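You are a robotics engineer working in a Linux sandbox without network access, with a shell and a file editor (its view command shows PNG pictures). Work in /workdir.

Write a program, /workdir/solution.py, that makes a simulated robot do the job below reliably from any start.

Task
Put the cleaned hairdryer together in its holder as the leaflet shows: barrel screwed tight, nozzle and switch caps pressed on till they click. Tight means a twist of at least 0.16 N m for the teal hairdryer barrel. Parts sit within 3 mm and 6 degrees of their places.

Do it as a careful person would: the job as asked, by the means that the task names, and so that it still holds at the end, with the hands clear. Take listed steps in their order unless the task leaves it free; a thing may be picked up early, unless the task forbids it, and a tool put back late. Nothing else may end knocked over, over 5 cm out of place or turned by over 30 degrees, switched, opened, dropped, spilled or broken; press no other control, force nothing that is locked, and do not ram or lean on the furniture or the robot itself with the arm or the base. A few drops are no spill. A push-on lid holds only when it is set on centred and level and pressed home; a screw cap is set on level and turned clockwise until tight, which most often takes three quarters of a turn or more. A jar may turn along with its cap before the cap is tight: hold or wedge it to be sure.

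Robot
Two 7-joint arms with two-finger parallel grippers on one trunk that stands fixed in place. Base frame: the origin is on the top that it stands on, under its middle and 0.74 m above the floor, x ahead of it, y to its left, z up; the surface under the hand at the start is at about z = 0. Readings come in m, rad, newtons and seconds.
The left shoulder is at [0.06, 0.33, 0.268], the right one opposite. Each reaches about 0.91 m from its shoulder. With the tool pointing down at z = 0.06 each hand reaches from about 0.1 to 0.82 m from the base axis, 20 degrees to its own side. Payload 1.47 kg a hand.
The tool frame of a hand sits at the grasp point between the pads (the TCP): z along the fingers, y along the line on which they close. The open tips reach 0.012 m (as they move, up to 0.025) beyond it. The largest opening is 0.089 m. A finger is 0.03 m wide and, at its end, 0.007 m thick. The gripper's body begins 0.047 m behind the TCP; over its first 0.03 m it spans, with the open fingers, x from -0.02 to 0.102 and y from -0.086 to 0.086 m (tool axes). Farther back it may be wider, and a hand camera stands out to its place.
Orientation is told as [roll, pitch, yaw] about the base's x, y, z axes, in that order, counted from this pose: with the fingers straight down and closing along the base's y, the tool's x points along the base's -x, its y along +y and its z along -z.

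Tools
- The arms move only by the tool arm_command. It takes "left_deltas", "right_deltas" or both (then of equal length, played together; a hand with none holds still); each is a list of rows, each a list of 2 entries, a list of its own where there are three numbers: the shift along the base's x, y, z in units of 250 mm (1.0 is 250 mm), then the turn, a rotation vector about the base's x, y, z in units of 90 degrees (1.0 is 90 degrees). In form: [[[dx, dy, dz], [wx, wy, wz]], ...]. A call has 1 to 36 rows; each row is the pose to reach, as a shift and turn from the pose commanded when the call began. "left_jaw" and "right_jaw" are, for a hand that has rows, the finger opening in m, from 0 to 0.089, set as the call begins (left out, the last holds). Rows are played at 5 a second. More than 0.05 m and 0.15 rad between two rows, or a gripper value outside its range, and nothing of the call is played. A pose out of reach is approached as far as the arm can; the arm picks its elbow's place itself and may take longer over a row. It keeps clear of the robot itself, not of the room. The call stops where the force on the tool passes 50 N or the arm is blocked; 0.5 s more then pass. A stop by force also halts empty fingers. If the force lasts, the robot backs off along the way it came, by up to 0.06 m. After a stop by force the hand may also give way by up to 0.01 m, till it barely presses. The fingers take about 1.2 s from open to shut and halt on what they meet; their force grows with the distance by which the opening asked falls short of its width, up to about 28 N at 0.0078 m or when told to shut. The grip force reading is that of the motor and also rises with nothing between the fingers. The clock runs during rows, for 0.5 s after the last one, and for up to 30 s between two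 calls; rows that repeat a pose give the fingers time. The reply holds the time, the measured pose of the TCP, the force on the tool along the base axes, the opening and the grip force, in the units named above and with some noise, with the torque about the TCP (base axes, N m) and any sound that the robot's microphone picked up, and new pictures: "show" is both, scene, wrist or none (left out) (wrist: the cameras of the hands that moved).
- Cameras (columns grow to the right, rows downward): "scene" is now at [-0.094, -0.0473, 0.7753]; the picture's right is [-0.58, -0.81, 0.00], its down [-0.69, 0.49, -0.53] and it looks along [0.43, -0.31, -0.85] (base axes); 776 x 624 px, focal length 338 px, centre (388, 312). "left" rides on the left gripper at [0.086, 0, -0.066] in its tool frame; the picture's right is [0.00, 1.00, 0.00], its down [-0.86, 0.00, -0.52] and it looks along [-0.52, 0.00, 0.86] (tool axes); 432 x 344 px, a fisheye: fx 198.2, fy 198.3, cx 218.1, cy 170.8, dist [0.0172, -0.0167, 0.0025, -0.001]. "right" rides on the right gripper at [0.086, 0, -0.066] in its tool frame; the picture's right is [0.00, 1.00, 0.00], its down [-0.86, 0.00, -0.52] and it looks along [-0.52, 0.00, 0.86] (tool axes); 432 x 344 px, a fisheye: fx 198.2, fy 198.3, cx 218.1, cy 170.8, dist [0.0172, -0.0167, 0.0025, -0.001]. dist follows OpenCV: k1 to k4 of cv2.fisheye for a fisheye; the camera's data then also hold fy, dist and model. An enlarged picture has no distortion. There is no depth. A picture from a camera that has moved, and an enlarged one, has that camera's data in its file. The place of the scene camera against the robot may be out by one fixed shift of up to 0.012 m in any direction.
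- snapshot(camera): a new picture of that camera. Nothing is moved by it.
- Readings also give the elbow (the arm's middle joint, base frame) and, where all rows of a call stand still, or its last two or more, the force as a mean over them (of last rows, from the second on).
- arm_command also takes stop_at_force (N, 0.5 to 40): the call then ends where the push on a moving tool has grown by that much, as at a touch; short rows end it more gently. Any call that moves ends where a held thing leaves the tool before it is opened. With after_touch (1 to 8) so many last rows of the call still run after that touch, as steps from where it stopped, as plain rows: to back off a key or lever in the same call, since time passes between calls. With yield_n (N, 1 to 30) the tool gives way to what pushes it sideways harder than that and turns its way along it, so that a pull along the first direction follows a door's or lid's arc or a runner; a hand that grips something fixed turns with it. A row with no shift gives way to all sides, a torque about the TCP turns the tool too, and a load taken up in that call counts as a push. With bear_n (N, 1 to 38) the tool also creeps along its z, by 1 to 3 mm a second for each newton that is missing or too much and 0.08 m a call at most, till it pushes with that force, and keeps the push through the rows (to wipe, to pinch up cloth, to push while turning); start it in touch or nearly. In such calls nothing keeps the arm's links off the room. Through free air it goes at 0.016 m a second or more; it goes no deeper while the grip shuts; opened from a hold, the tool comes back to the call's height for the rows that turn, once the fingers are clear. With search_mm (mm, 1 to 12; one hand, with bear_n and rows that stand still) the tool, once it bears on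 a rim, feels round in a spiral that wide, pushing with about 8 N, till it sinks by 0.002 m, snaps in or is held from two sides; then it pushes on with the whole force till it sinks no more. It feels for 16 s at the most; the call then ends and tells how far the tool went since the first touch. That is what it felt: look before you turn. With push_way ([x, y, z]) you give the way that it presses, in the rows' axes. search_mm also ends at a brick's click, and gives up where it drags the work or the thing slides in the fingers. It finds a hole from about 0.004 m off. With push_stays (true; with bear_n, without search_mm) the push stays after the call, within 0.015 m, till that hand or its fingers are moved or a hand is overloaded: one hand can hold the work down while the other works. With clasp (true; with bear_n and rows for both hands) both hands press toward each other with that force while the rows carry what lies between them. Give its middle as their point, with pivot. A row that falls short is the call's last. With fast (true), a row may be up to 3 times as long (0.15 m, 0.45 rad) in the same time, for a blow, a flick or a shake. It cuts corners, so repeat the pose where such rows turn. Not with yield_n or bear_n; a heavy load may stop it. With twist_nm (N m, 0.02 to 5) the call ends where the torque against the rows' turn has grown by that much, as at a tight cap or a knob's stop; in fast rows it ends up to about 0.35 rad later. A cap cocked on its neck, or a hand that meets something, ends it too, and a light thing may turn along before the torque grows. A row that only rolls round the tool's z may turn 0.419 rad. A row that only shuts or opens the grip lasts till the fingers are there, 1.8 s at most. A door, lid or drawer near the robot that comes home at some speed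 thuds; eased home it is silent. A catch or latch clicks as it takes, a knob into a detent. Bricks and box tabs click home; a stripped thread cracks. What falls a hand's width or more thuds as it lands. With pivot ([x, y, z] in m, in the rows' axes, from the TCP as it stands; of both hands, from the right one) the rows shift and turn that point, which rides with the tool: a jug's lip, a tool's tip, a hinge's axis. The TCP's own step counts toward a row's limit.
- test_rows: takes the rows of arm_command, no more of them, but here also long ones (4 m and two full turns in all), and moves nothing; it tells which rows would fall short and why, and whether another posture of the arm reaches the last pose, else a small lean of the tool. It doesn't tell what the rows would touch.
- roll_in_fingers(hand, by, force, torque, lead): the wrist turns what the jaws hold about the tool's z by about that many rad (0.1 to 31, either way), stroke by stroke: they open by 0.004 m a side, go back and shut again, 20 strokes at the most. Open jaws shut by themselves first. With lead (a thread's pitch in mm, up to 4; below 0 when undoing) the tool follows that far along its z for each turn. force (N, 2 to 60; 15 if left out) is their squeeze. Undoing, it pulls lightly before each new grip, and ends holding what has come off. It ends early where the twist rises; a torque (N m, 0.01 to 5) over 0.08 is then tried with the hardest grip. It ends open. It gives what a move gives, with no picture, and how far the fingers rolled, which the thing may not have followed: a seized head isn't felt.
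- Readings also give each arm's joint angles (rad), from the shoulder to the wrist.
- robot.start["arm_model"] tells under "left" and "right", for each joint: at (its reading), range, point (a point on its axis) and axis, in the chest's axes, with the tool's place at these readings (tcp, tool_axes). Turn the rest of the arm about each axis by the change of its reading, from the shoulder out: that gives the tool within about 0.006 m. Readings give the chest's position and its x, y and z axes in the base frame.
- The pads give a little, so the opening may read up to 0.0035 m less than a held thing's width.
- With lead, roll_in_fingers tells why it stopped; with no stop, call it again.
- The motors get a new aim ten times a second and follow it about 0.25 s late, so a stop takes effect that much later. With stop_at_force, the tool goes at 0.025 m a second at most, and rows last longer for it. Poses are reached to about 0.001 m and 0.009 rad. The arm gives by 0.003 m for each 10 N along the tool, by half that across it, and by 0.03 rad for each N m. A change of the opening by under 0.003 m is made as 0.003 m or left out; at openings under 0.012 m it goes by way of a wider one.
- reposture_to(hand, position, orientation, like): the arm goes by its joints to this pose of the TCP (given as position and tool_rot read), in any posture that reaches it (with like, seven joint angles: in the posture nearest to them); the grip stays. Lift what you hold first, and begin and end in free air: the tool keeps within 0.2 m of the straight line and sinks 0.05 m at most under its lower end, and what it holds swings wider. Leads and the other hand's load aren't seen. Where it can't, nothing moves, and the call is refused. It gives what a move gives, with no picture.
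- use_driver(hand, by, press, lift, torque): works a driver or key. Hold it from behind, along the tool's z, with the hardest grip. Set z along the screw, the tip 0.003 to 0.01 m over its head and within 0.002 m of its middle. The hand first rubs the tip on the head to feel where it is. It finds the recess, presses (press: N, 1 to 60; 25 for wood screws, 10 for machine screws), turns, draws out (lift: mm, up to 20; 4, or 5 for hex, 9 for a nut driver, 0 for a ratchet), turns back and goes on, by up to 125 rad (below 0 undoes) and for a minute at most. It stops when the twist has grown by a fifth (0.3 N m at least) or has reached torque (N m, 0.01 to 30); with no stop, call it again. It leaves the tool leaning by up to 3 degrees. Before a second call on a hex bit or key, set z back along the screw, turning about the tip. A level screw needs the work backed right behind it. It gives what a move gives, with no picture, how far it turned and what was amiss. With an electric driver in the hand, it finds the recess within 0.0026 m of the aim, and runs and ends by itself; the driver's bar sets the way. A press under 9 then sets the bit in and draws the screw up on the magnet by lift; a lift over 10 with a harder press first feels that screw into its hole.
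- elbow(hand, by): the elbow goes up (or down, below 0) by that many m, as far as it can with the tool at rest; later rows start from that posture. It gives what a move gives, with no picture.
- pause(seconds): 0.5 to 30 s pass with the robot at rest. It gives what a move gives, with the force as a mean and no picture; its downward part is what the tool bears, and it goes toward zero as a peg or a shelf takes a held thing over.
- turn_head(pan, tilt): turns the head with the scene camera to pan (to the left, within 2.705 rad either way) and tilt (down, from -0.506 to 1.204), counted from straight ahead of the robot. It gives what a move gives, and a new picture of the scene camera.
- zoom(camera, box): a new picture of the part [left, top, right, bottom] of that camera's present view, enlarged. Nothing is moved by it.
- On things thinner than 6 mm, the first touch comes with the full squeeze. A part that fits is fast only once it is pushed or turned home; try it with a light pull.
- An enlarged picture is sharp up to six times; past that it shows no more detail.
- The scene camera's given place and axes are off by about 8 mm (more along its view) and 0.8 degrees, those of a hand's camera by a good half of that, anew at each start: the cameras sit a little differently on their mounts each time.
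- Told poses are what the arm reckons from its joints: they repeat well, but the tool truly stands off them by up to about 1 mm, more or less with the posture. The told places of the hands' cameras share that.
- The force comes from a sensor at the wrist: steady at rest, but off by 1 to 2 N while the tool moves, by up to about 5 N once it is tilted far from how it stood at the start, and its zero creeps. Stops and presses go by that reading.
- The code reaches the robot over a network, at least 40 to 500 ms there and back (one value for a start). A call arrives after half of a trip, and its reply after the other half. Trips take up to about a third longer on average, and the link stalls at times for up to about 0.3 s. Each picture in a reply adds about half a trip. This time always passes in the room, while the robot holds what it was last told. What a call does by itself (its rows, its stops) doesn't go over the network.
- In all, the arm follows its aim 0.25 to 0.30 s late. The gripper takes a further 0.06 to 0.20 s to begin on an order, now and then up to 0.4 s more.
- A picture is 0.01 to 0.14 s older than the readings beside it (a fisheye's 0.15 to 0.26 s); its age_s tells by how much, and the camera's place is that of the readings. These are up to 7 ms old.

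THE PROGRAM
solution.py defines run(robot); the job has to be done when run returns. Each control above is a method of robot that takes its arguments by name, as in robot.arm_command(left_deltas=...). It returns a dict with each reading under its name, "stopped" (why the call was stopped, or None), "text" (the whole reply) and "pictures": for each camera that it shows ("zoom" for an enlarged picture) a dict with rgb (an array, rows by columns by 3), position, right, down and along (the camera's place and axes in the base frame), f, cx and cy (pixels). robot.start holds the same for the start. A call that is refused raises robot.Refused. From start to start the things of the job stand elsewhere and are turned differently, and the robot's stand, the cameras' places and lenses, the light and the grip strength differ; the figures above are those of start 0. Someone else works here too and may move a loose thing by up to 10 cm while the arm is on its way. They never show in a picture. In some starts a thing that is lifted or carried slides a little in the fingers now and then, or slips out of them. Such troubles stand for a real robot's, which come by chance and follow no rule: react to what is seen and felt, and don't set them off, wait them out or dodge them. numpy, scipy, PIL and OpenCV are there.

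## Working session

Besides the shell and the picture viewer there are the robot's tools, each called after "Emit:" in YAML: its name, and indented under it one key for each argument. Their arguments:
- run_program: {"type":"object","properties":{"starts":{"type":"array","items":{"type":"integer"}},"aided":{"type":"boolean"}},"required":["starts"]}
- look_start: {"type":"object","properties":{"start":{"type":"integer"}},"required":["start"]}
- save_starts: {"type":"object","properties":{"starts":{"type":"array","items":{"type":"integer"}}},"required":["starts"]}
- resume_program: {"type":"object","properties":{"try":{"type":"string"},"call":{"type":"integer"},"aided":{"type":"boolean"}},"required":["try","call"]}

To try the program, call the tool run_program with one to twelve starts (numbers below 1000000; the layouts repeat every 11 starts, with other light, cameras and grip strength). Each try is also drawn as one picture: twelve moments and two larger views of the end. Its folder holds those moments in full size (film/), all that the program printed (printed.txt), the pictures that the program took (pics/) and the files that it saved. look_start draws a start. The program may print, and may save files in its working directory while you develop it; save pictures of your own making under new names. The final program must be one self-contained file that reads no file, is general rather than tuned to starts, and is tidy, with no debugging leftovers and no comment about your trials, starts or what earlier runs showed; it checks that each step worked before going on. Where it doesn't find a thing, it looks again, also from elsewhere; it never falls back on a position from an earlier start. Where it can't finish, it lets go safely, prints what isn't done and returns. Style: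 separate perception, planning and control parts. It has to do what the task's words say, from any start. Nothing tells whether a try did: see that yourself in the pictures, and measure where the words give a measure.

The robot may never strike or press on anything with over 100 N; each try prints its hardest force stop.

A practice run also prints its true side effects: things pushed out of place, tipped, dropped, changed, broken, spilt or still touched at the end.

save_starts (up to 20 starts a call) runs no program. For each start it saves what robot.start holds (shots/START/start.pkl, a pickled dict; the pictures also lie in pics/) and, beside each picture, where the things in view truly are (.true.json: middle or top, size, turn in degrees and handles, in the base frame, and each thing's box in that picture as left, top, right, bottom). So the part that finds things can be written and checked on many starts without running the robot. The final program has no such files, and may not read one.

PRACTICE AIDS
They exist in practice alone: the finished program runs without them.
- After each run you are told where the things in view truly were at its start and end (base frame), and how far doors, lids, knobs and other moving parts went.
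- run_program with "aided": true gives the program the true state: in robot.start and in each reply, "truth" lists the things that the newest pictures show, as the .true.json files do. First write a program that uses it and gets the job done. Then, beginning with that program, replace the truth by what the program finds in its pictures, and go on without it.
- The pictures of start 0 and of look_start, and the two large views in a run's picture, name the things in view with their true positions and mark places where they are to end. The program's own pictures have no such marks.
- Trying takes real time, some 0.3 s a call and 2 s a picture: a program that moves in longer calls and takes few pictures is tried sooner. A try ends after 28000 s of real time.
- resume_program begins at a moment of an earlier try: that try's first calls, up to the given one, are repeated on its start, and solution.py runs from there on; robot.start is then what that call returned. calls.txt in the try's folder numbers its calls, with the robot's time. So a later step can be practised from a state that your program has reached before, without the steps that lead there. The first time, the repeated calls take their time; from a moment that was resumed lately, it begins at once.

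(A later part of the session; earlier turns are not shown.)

Emit:
run_program:
  starts: [64,65,66,67,68,69]
  aided: true

```text
start 64: the program ran to its end; ended at 861 s after 445 calls; force stops 0; side effects: none; picture: runs/032_start64/film.png
truly, at the start (base frame, m): teal hairdryer housing middle [0.183, -0.619, 0.027], turned -85.0 degrees; white lint filter middle [0.137, -0.431, 0.011], turned 72.0 degrees; hairdryer fan motor middle [0.203, -0.24, 0.033], turned 45.0 degrees; copper heater coil middle [0.379, -0.282, 0.034], turned 129.0 degrees; beige mica sleeve middle [0.029, -0.565, 0.046], turned 37.0 degrees; steel front grille middle [0.245, -0.33, 0.008], turned -133.0 degrees; teal hairdryer barrel middle [0.218, -0.793, 0.028], turned 147.0 degrees; black hairdryer nozzle middle [0.368, -0.73, 0.031], turned 97.0 degrees; red switch cap middle [0.081, -0.157, 0.007], turned 118.0 degrees; blue switch cap middle [0.394, -0.45, 0.007], turned 89.0 degrees; desk bell middle [0.65, -0.1, 0.428], turned 90.0 degrees; pink gift box left lid wing middle [0.371, -0.029, 0.002], turned to 0.0 degrees (shut 90.0, open 0.0); pink gift box lid middle [0.265, -0.026, 0.002], turned to 0.0 degrees (shut 90.0, open 0.0); pink gift box lid flap middle [0.265, -0.127, 0.002], turned to 0.0 degrees (shut 90.0, open 0.0); pink gift box left back ear middle [0.381, 0.081, 0.002], turned to 0.0 degrees (shut 90.0, open 0.0); pink gift box back wall middle [0.265, 0.08, 0.002], turned to -0.0 degrees (shut 90.0, open 0.0)
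truly, at the end (base frame, m): teal hairdryer housing middle [0.286, -0.502, 0.039], turned -90.0 degrees; white lint filter middle [0.286, -0.441, 0.026], turned 100.0 degrees; hairdryer fan motor middle [0.287, -0.441, 0.053], turned -17.0 degrees; copper heater coil middle [0.287, -0.44, 0.106], turned 89.0 degrees; steel front grille middle [0.286, -0.442, 0.162], turned -164.0 degrees; teal hairdryer barrel middle [0.286, -0.441, 0.109], turned 128.0 degrees; black hairdryer nozzle middle [0.286, -0.442, 0.178], turned 91.0 degrees; red switch cap middle [0.286, -0.503, 0.05], turned 29.0 degrees; blue switch cap middle [0.286, -0.539, 0.05], turned 134.0 degrees; pink gift box inner wall middle [0.265, 0.358, 0.002], turned to -0.0 degrees (shut 90.0, open 0.0); pink gift box wall top middle [0.265, 0.331, 0.002], turned to -0.0 degrees (shut 90.0, open 0.0); pink gift box right front ear middle [0.149, 0.304, 0.002], turned to -0.0 degrees (shut 90.0, open 0.0)
truly, parts that move: pink gift box left lid wing turns from 90 (shut) to 0 (open) degrees: 0 at the start, 0 to 0 on the way, 0 at the end; pink gift box lid turns from 90 (shut) to 0 (open) degrees: 0 at the start, 0 to 0 on the way, 0 at the end; pink gift box lid flap turns from 90 (shut) to 0 (open) degrees: 0 at the start, 0 to 0 on the way, 0 at the end; pink gift box left back ear turns from 90 (shut) to 0 (open) degrees: 0 at the start, 0 to 0 on the way, 0 at the end; pink gift box back wall turns from 90 (shut) to 0 (open) degrees: -0 at the start, -0 to -0 on the way, -0 at the end; pink gift box inner wall turns from 90 (shut) to 0 (open) degrees: -0 at the start, -0 to -0 on the way, -0 at the end; pink gift box wall top turns from 90 (shut) to 0 (open) degrees: -0 at the start, -0 to -0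 on the way, -0 at the end; pink gift box right front ear turns from 90 (shut) to 0 (open) degrees: -0 at the start, -0 to -0 on the way, -0 at the end
The red cap has slid by 1.4 mm and 5 degrees in the fingers.
The hairdryer is put together.
cpu 109 s, calls 445

start 65: the program ran to its end; ended at 874 s after 412 calls; force stops 0; side effects: none; picture: runs/032_start65/film.png
truly, at the start (base frame, m): teal hairdryer housing middle [0.224, -0.232, 0.027], turned -80.0 degrees; white lint filter middle [0.406, 0.014, 0.011], turned -175.0 degrees; hairdryer fan motor middle [0.171, -0.013, 0.033], turned -169.0 degrees; copper heater coil middle [0.432, -0.296, 0.034], turned -178.0 degrees; beige mica sleeve middle [0.389, -0.089, 0.046], turned 168.0 degrees; steel front grille middle [0.357, -0.408, 0.008], turned -48.0 degrees; teal hairdryer barrel middle [0.398, -0.53, 0.028], turned -39.0 degrees; black hairdryer nozzle middle [0.207, -0.528, 0.031], turned -77.0 degrees; red switch cap middle [0.127, -0.244, 0.007], turned -15.0 degrees; blue switch cap middle [0.262, -0.445, 0.007], turned -172.0 degrees; empty tissue box middle [0.71, -0.2, 0.441], turned 94.0 degrees; leaflet middle [0.592, -0.22, 0.133], turned -90.0 degrees; pink gift box lid flap middle [0.315, 0.123, 0.002], turned to 0.0 degrees (shut 90.0, open 0.0); pink gift box left lid wing middle [0.421, 0.221, 0.002], turned to 0.0 degrees (shut 90.0, open 0.0)
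truly, at the end (base frame, m): teal hairdryer housing middle [0.336, -0.252, 0.039], turned -90.0 degrees; white lint filter middle [0.336, -0.19, 0.026], turned 155.0 degrees; hairdryer fan motor middle [0.336, -0.19, 0.053], turned 147.0 degrees; copper heater coil middle [0.336, -0.19, 0.106], turned -150.0 degrees; beige mica sleeve middle [0.336, -0.191, 0.095], turned 168.0 degrees; steel front grille middle [0.337, -0.191, 0.162], turned 57.0 degrees; teal hairdryer barrel middle [0.336, -0.191, 0.109], turned 161.0 degrees; black hairdryer nozzle middle [0.336, -0.191, 0.177], turned -88.0 degrees; red switch cap middle [0.336, -0.253, 0.05], turned -75.0 degrees; blue switch cap middle [0.336, -0.289, 0.05], turned -127.0 degrees; pink gift box right front ear middle [0.199, 0.554, 0.002], turned to -0.0 degrees (shut 90.0, open 0.0); pink gift box right side middle [0.199, 0.442, 0.002], turned to 0.0 degrees (shut 90.0, open 0.0); pink gift box wall top middle [0.315, 0.581, 0.002], turned to -0.0 degrees (shut 90.0, open 0.0); pink gift box inner wall middle [0.315, 0.608, 0.002], turned to -0.0 degrees (shut 90.0, open 0.0); pink gift box front wall middle [0.315, 0.553, 0.002], turned to -0.0 degrees (shut 90.0, open 0.0); pink gift box middle [0.315, 0.442, 0.002], turned -180.0 degrees
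truly, parts that move: pink gift box lid flap turns from 90 (shut) to 0 (open) degrees: 0 at the start, 0 to 0 on the way, 0 at the end; pink gift box left lid wing turns from 90 (shut) to 0 (open) degrees: 0 at the start, 0 to 0 on the way, 0 at the end; pink gift box right front ear turns from 90 (shut) to 0 (open) degrees: -0 at the start, -0 to -0 on the way, -0 at the end; pink gift box right side turns from 90 (shut) to 0 (open) degrees: 0 at the start, 0 to 0 on the way, 0 at the end; pink gift box wall top turns from 90 (shut) to 0 (open) degrees: -0 at the start, -0 to -0 on the way, -0 at the end; pink gift box inner wall turns from 90 (shut) to 0 (open) degrees: -0 at the start, -0 to -0 on the way, -0 at the end; pink gift box front wall turns from 90 (shut) to 0 (open) degrees: -0 at the start, -0 to -0 on the way, -0 at the end; pink gift box right lid wing turns from 90 (shut) to 0 (open) degrees: 0 at the start, 0 to 0 on the way, 0 at the end
The red cap has slid by 1.7 mm and 4 degrees in the fingers.
The red cap has caught 4.9 mm too high.
The hairdryer is put together.
cpu 106 s, calls 412

start 66: the program ran to its end; ended at 915 s after 464 calls; force stops 0; side effects: none; picture: runs/032_start66/film.png
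truly, at the start (base frame, m): teal hairdryer housing middle [0.176, -0.325, 0.027], turned -98.0 degrees; white lint filter middle [0.18, -0.168, 0.011], turned 49.0 degrees; hairdryer fan motor middle [0.345, -0.118, 0.033], turned -163.0 degrees; copper heater coil middle [0.453, -0.355, 0.034], turned -171.0 degrees; beige mica sleeve middle [0.411, -0.547, 0.046], turned -21.0 degrees; steel front grille middle [0.427, -0.431, 0.008], turned 95.0 degrees; teal hairdryer barrel middle [0.274, -0.56, 0.028], turned -47.0 degrees; black hairdryer nozzle middle [0.142, -0.588, 0.031], turned 167.0 degrees; red switch cap middle [0.255, -0.193, 0.007], turned 127.0 degrees; blue switch cap middle [0.084, -0.427, 0.007], turned 148.0 degrees; desk bell middle [0.7, 0.05, 0.428], turned 90.0 degrees; pink gift box left lid wing middle [0.421, 0.121, 0.002], turned to 0.0 degrees (shut 90.0, open 0.0); pink gift box lid flap middle [0.315, 0.023, 0.002], turned to 0.0 degrees (shut 90.0, open 0.0); empty tissue box middle [0.71, -0.3, 0.441], turned 94.0 degrees; pink gift box lid middle [0.315, 0.124, 0.002], turned to 0.0 degrees (shut 90.0, open 0.0); pink gift box left back ear middle [0.431, 0.231, 0.002], turned to 0.0 degrees (shut 90.0, open 0.0)
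truly, at the end (base frame, m): teal hairdryer housing middle [0.336, -0.351, 0.039], turned -90.0 degrees; white lint filter middle [0.336, -0.29, 0.026], turned 10.0 degrees; hairdryer fan motor middle [0.336, -0.29, 0.053], turned -171.0 degrees; copper heater coil middle [0.336, -0.289, 0.106], turned -85.0 degrees; beige mica sleeve middle [0.335, -0.29, 0.095], turned 25.0 degrees; steel front grille middle [0.337, -0.29, 0.162], turned 125.0 degrees; teal hairdryer barrel middle [0.336, -0.29, 0.109], turned -33.0 degrees; black hairdryer nozzle middle [0.336, -0.29, 0.177], turned -88.0 degrees; red switch cap middle [0.336, -0.352, 0.05], turned 68.0 degrees; blue switch cap middle [0.336, -0.388, 0.05], turned -152.0 degrees; pink gift box right front ear middle [0.199, 0.454, 0.002], turned to -0.0 degrees (shut 90.0, open 0.0); pink gift box inner wall middle [0.315, 0.508, 0.002], turned to -0.0 degrees (shut 90.0, open 0.0); pink gift box wall top middle [0.315, 0.481, 0.002], turned to -0.0 degrees (shut 90.0, open 0.0); pink gift box front wall middle [0.315, 0.453, 0.002], turned to -0.0 degrees (shut 90.0, open 0.0); pink gift box right side middle [0.199, 0.342, 0.002], turned to 0.0 degrees (shut 90.0, open 0.0)
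truly, parts that move: pink gift box left lid wing turns from 90 (shut) to 0 (open) degrees: 0 at the start, 0 to 0 on the way, 0 at the end; pink gift box lid flap turns from 90 (shut) to 0 (open) degrees: 0 at the start, 0 to 0 on the way, 0 at the end; pink gift box lid turns from 90 (shut) to 0 (open) degrees: 0 at the start, 0 to 0 on the way, 0 at the end; pink gift box left back ear turns from 90 (shut) to 0 (open) degrees: 0 at the start, 0 to 0 on the way, 0 at the end; pink gift box right front ear turns from 90 (shut) to 0 (open) degrees: -0 at the start, -0 to -0 on the way, -0 at the end; pink gift box inner wall turns from 90 (shut) to 0 (open) degrees: -0 at the start, -0 to -0 on the way, -0 at the end; pink gift box wall top turns from 90 (shut) to 0 (open) degrees: -0 at the start, -0 to -0 on the way, -0 at the end; pink gift box front wall turns from 90 (shut) to 0 (open) degrees: -0 at the start, -0 to -0 on the way, -0 at the end
Setback: the coil is not where it was.
The sleeve has caught 38.3 mm too high.
The nozzle has slid by 0.1 mm and 3 degrees in the fingers.
The hairdryer is put together.
cpu 130 s, calls 464

start 67: the program ran to its end; ended at 780 s after 426 calls; force stops 0; side effects: none; picture: runs/032_start67/film.png
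truly, at the start (base frame, m): teal hairdryer housing middle [0.184, -0.118, 0.027], turned 84.0 degrees; white lint filter middle [0.183, 0.034, 0.011], turned 46.0 degrees; hairdryer fan motor middle [0.09, 0.05, 0.033], turned -105.0 degrees; copper heater coil middle [0.428, 0.091, 0.034], turned -71.0 degrees; beige mica sleeve middle [0.442, -0.237, 0.046], turned -10.0 degrees; steel front grille middle [0.442, -0.04, 0.008], turned 113.0 degrees; teal hairdryer barrel middle [0.36, -0.339, 0.028], turned 168.0 degrees; black hairdryer nozzle middle [0.242, -0.401, 0.031], turned -59.0 degrees; red switch cap middle [0.274, 0.1, 0.007], turned -94.0 degrees; blue switch cap middle [0.321, 0.15, 0.007], turned 134.0 degrees; leaflet middle [0.586, -0.097, 0.133], turned -90.0 degrees; empty tissue box middle [0.71, -0.1, 0.441], turned 94.0 degrees; snake plant middle [0.7, -0.47, 0.575], turned 90.0 degrees; pink gift box lid flap middle [0.315, 0.223, 0.002], turned to 0.0 degrees (shut 90.0, open 0.0)
truly, at the end (base frame, m): teal hairdryer housing middle [0.336, -0.151, 0.039], turned -90.0 degrees; white lint filter middle [0.336, -0.09, 0.026], turned 17.0 degrees; copper heater coil middle [0.336, -0.09, 0.106], turned -91.0 degrees; beige mica sleeve middle [0.336, -0.09, 0.095], turned 34.0 degrees; steel front grille middle [0.337, -0.09, 0.162], turned -21.0 degrees; teal hairdryer barrel middle [0.336, -0.09, 0.109], turned 4.0 degrees; black hairdryer nozzle middle [0.336, -0.09, 0.177], turned -88.0 degrees; red switch cap middle [0.336, -0.152, 0.05], turned -93.0 degrees; blue switch cap middle [0.336, -0.188, 0.05], turned -166.0 degrees; pink gift box right side middle [0.199, 0.542, 0.002], turned to 0.0 degrees (shut 90.0, open 0.0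); pink gift box right front ear middle [0.199, 0.654, 0.002], turned to -0.0 degrees (shut 90.0, open 0.0); pink gift box middle [0.315, 0.542, 0.002], turned -180.0 degrees; pink gift box right back ear middle [0.199, 0.431, 0.002], turned to 0.0 degrees (shut 90.0, open 0.0); pink gift box front wall middle [0.315, 0.653, 0.002], turned to -0.0 degrees (shut 90.0, open 0.0); pink gift box wall top middle [0.315, 0.681, 0.002], turned to -0.0 degrees (shut 90.0, open 0.0); pink gift box inner wall middle [0.315, 0.708, 0.002], turned to -0.0 degrees (shut 90.0, open 0.0)
truly, parts that move: pink gift box lid flap turns from 90 (shut) to 0 (open) degrees: 0 at the start, 0 to 0 on the way, 0 at the end; pink gift box right side turns from 90 (shut) to 0 (open) degrees: 0 at the start, 0 to 0 on the way, 0 at the end; pink gift box right back ear turns from 90 (shut) to 0 (open) degrees: 0 at the start, 0 to 0 on the way, 0 at the end; pink gift box front wall turns from 90 (shut) to 0 (open) degrees: -0 at the start, -0 to -0 on the way, -0 at the end; pink gift box back wall turns from 90 (shut) to 0 (open) degrees: -0 at the start, -0 to -0 on the way, -0 at the end; pink gift box right lid wing turns from 90 (shut) to 0 (open) degrees: 0 at the start, 0 to 0 on the way, 0 at the end; pink gift box right front ear turns from 90 (shut) to 0 (open) degrees: -0 at the start, -0 to -0 on the way, -0 at the end; pink gift box wall top turns from 90 (shut) to 0 (open) degrees: -0 at the start, -0 to -0 on the way, -0 at the end
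The nozzle has slid by 0.7 mm and 4 degrees in the fingers.
The hairdryer is put together.
cpu 90 s, calls 426

start 68: the program ran to its end; ended at 829 s after 436 calls; force stops 0; side effects: none; picture: runs/032_start68/film.png
truly, at the start (base frame, m): teal hairdryer housing middle [0.138, -0.192, 0.027], turned 156.0 degrees; white lint filter middle [0.416, -0.086, 0.011], turned 64.0 degrees; hairdryer fan motor middle [0.201, -0.063, 0.033], turned -71.0 degrees; copper heater coil middle [0.43, 0.015, 0.034], turned -116.0 degrees; beige mica sleeve middle [0.377, -0.494, 0.046], turned 55.0 degrees; steel front grille middle [0.428, -0.354, 0.008], turned -32.0 degrees; teal hairdryer barrel middle [0.29, -0.461, 0.053], turned -103.0 degrees; black hairdryer nozzle middle [0.224, -0.35, 0.031], turned 174.0 degrees; red switch cap middle [0.16, 0.061, 0.007], turned 63.0 degrees; blue switch cap middle [0.278, -0.043, 0.007], turned -51.0 degrees; desk bell middle [0.7, 0.15, 0.428], turned 90.0 degrees; empty tissue box middle [0.71, -0.2, 0.441], turned 94.0 degrees; leaflet middle [0.592, -0.22, 0.133], turned -90.0 degrees; pink gift box lid flap middle [0.315, 0.123, 0.002], turned to 0.0 degrees (shut 90.0, open 0.0); pink gift box left lid wing middle [0.421, 0.221, 0.002], turned to 0.0 degrees (shut 90.0, open 0.0); pink gift box lid middle [0.315, 0.224, 0.002], turned to 0.0 degrees (shut 90.0, open 0.0)
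truly, at the end (base frame, m): teal hairdryer housing middle [0.335, -0.251, 0.039], turned -90.0 degrees; white lint filter middle [0.336, -0.19, 0.026], turned 42.0 degrees; hairdryer fan motor middle [0.335, -0.189, 0.053], turned -94.0 degrees; copper heater coil middle [0.335, -0.19, 0.106], turned -144.0 degrees; beige mica sleeve middle [0.335, -0.19, 0.095], turned 113.0 degrees; steel front grille middle [0.336, -0.189, 0.162], turned 43.0 degrees; teal hairdryer barrel middle [0.336, -0.19, 0.109], turned 113.0 degrees; black hairdryer nozzle middle [0.336, -0.189, 0.177], turned -90.0 degrees; red switch cap middle [0.335, -0.252, 0.05], turned 47.0 degrees; blue switch cap middle [0.335, -0.288, 0.05], turned -156.0 degrees; pink gift box right front ear middle [0.199, 0.554, 0.002], turned to -0.0 degrees (shut 90.0, open 0.0); pink gift box right side middle [0.199, 0.442, 0.002], turned to 0.0 degrees (shut 90.0, open 0.0); pink gift box wall top middle [0.315, 0.581, 0.002], turned to -0.0 degrees (shut 90.0, open 0.0); pink gift box inner wall middle [0.315, 0.608, 0.002], turned to -0.0 degrees (shut 90.0, open 0.0); pink gift box front wall middle [0.315, 0.553, 0.002], turned to -0.0 degrees (shut 90.0, open 0.0); pink gift box middle [0.315, 0.442, 0.002], turned -180.0 degrees
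truly, parts that move: pink gift box lid flap turns from 90 (shut) to 0 (open) degrees: 0 at the start, 0 to 0 on the way, 0 at the end; pink gift box left lid wing turns from 90 (shut) to 0 (open) degrees: 0 at the start, 0 to 0 on the way, 0 at the end; pink gift box lid turns from 90 (shut) to 0 (open) degrees: 0 at the start, 0 to 0 on the way, 0 at the end; pink gift box right front ear turns from 90 (shut) to 0 (open) degrees: -0 at the start, -0 to -0 on the way, -0 at the end; pink gift box right side turns from 90 (shut) to 0 (open) degrees: 0 at the start, 0 to 0 on the way, 0 at the end; pink gift box wall top turns from 90 (shut) to 0 (open) degrees: -0 at the start, -0 to -0 on the way, -0 at the end; pink gift box inner wall turns from 90 (shut) to 0 (open) degrees: -0 at the start, -0 to -0 on the way, -0 at the end; pink gift box front wall turns from 90 (shut) to 0 (open) degrees: -0 at the start, -0 to -0 on the way, -0 at the end
The sleeve has caught 38.7 mm too high.
Setback: the barrel is not where it was.
The barrel has caught 31.8 mm too high.
The nozzle has slid by 0.1 mm and 4 degrees in the fingers.
The hairdryer is put together.
cpu 104 s, calls 436

start 69: the program ran to its end; ended at 919 s after 476 calls; force stops 0; side effects: none; picture: runs/032_start69/film.png
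truly, at the start (base frame, m): teal hairdryer housing middle [0.217, -0.373, 0.027], turned -88.0 degrees; white lint filter middle [0.252, -0.11, 0.011], turned -8.0 degrees; hairdryer fan motor middle [0.42, -0.255, 0.033], turned 130.0 degrees; copper heater coil middle [0.331, -0.216, 0.034], turned 13.0 degrees; beige mica sleeve middle [0.39, -0.631, 0.046], turned -179.0 degrees; steel front grille middle [0.429, -0.338, 0.008], turned -158.0 degrees; teal hairdryer barrel middle [0.246, -0.638, 0.028], turned -145.0 degrees; black hairdryer nozzle middle [0.079, -0.449, 0.031], turned -129.0 degrees; red switch cap middle [0.157, -0.224, 0.007], turned -13.0 degrees; blue switch cap middle [0.271, -0.2, 0.007], turned 26.0 degrees; pink gift box lid flap middle [0.315, -0.027, 0.002], turned to 0.0 degrees (shut 90.0, open 0.0); pink gift box left lid wing middle [0.421, 0.071, 0.002], turned to 0.0 degrees (shut 90.0, open 0.0); pink gift box lid middle [0.315, 0.074, 0.002], turned to 0.0 degrees (shut 90.0, open 0.0); desk bell button middle [0.7, 0.0, 0.463], slid to -0.0 (shut 0.0, open 0.006); pink gift box right lid wing middle [0.209, 0.071, 0.002], turned to 0.0 degrees (shut 90.0, open 0.0); leaflet middle [0.584, -0.311, 0.133], turned -91.0 degrees
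truly, at the end (base frame, m): teal hairdryer housing middle [0.335, -0.403, 0.039], turned -90.0 degrees; white lint filter middle [0.335, -0.342, 0.026], turned -47.0 degrees; hairdryer fan motor middle [0.335, -0.342, 0.053], turned 137.0 degrees; copper heater coil middle [0.334, -0.342, 0.106], turned -32.0 degrees; beige mica sleeve middle [0.334, -0.341, 0.095], turned -133.0 degrees; steel front grille middle [0.336, -0.342, 0.162], turned -157.0 degrees; teal hairdryer barrel middle [0.335, -0.342, 0.109], turned -44.0 degrees; black hairdryer nozzle middle [0.335, -0.342, 0.177], turned -89.0 degrees; red switch cap middle [0.335, -0.404, 0.05], turned -88.0 degrees; blue switch cap middle [0.336, -0.44, 0.05], turned -34.0 degrees; pink gift box right front ear middle [0.199, 0.404, 0.002], turned to -0.0 degrees (shut 90.0, open 0.0); pink gift box inner wall middle [0.315, 0.458, 0.002], turned to -0.0 degrees (shut 90.0, open 0.0); pink gift box wall top middle [0.315, 0.431, 0.002], turned to -0.0 degrees (shut 90.0, open 0.0); pink gift box front wall middle [0.315, 0.403, 0.002], turned to -0.0 degrees (shut 90.0, open 0.0); pink gift box right side middle [0.199, 0.292, 0.002], turned to 0.0 degrees (shut 90.0, open 0.0)
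truly, parts that move: pink gift box lid flap turns from 90 (shut) to 0 (open) degrees: 0 at the start, 0 to 0 on the way, 0 at the end; pink gift box left lid wing turns from 90 (shut) to 0 (open) degrees: 0 at the start, 0 to 0 on the way, 0 at the end; pink gift box lid turns from 90 (shut) to 0 (open) degrees: 0 at the start, 0 to 0 on the way, 0 at the end; desk bell button slides from 0 (shut) to 6 (open) mm: -0 at the start, -0 to -0 on the way, -0 at the end; pink gift box right lid wing turns from 90 (shut) to 0 (open) degrees: 0 at the start, 0 to 0 on the way, 0 at the end; pink gift box right front ear turns from 90 (shut) to 0 (open) degrees: -0 at the start, -0 to -0 on the way, -0 at the end; pink gift box inner wall turns from 90 (shut) to 0 (open) degrees: -0 at the start, -0 to -0 on the way, -0 at the end; pink gift box wall top turns from 90 (shut) to 0 (open) degrees: -0 at the start, -0 to -0 on the way, -0 at the end
Setback: the housing is not where it was.
The sleeve has caught 38.8 mm too high.
The hairdryer is put together.
cpu 134 s, calls 476
```

```bash
cd /workdir; wc -l src/*; cat dev/build.sh; ls
```

```text
   122 src/a_base.py
   318 src/b_shapes.py
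   478 src/c_vision.py
   146 src/d_scene.py
   427 src/e_plan.py
   161 src/f_arm.py
   172 src/g_scout.py
   177 src/h_hand.py
   127 src/i_job.py
  2128 total
#!/bin/bash
cd /workdir
if [ "$1" = clean ]; then cat src/[a-z]_*.py > solution.py; else cat src/[a-z]_*.py dev/rec.py ${1:+dev/$1.py} > solution.py; fi
python3 -m py_compile solution.py && wc -l solution.py
__pycache__
dev
pics
runs
shots
solution.py
src
src_022
src_025
src_027
src_030
src_032
start0
```

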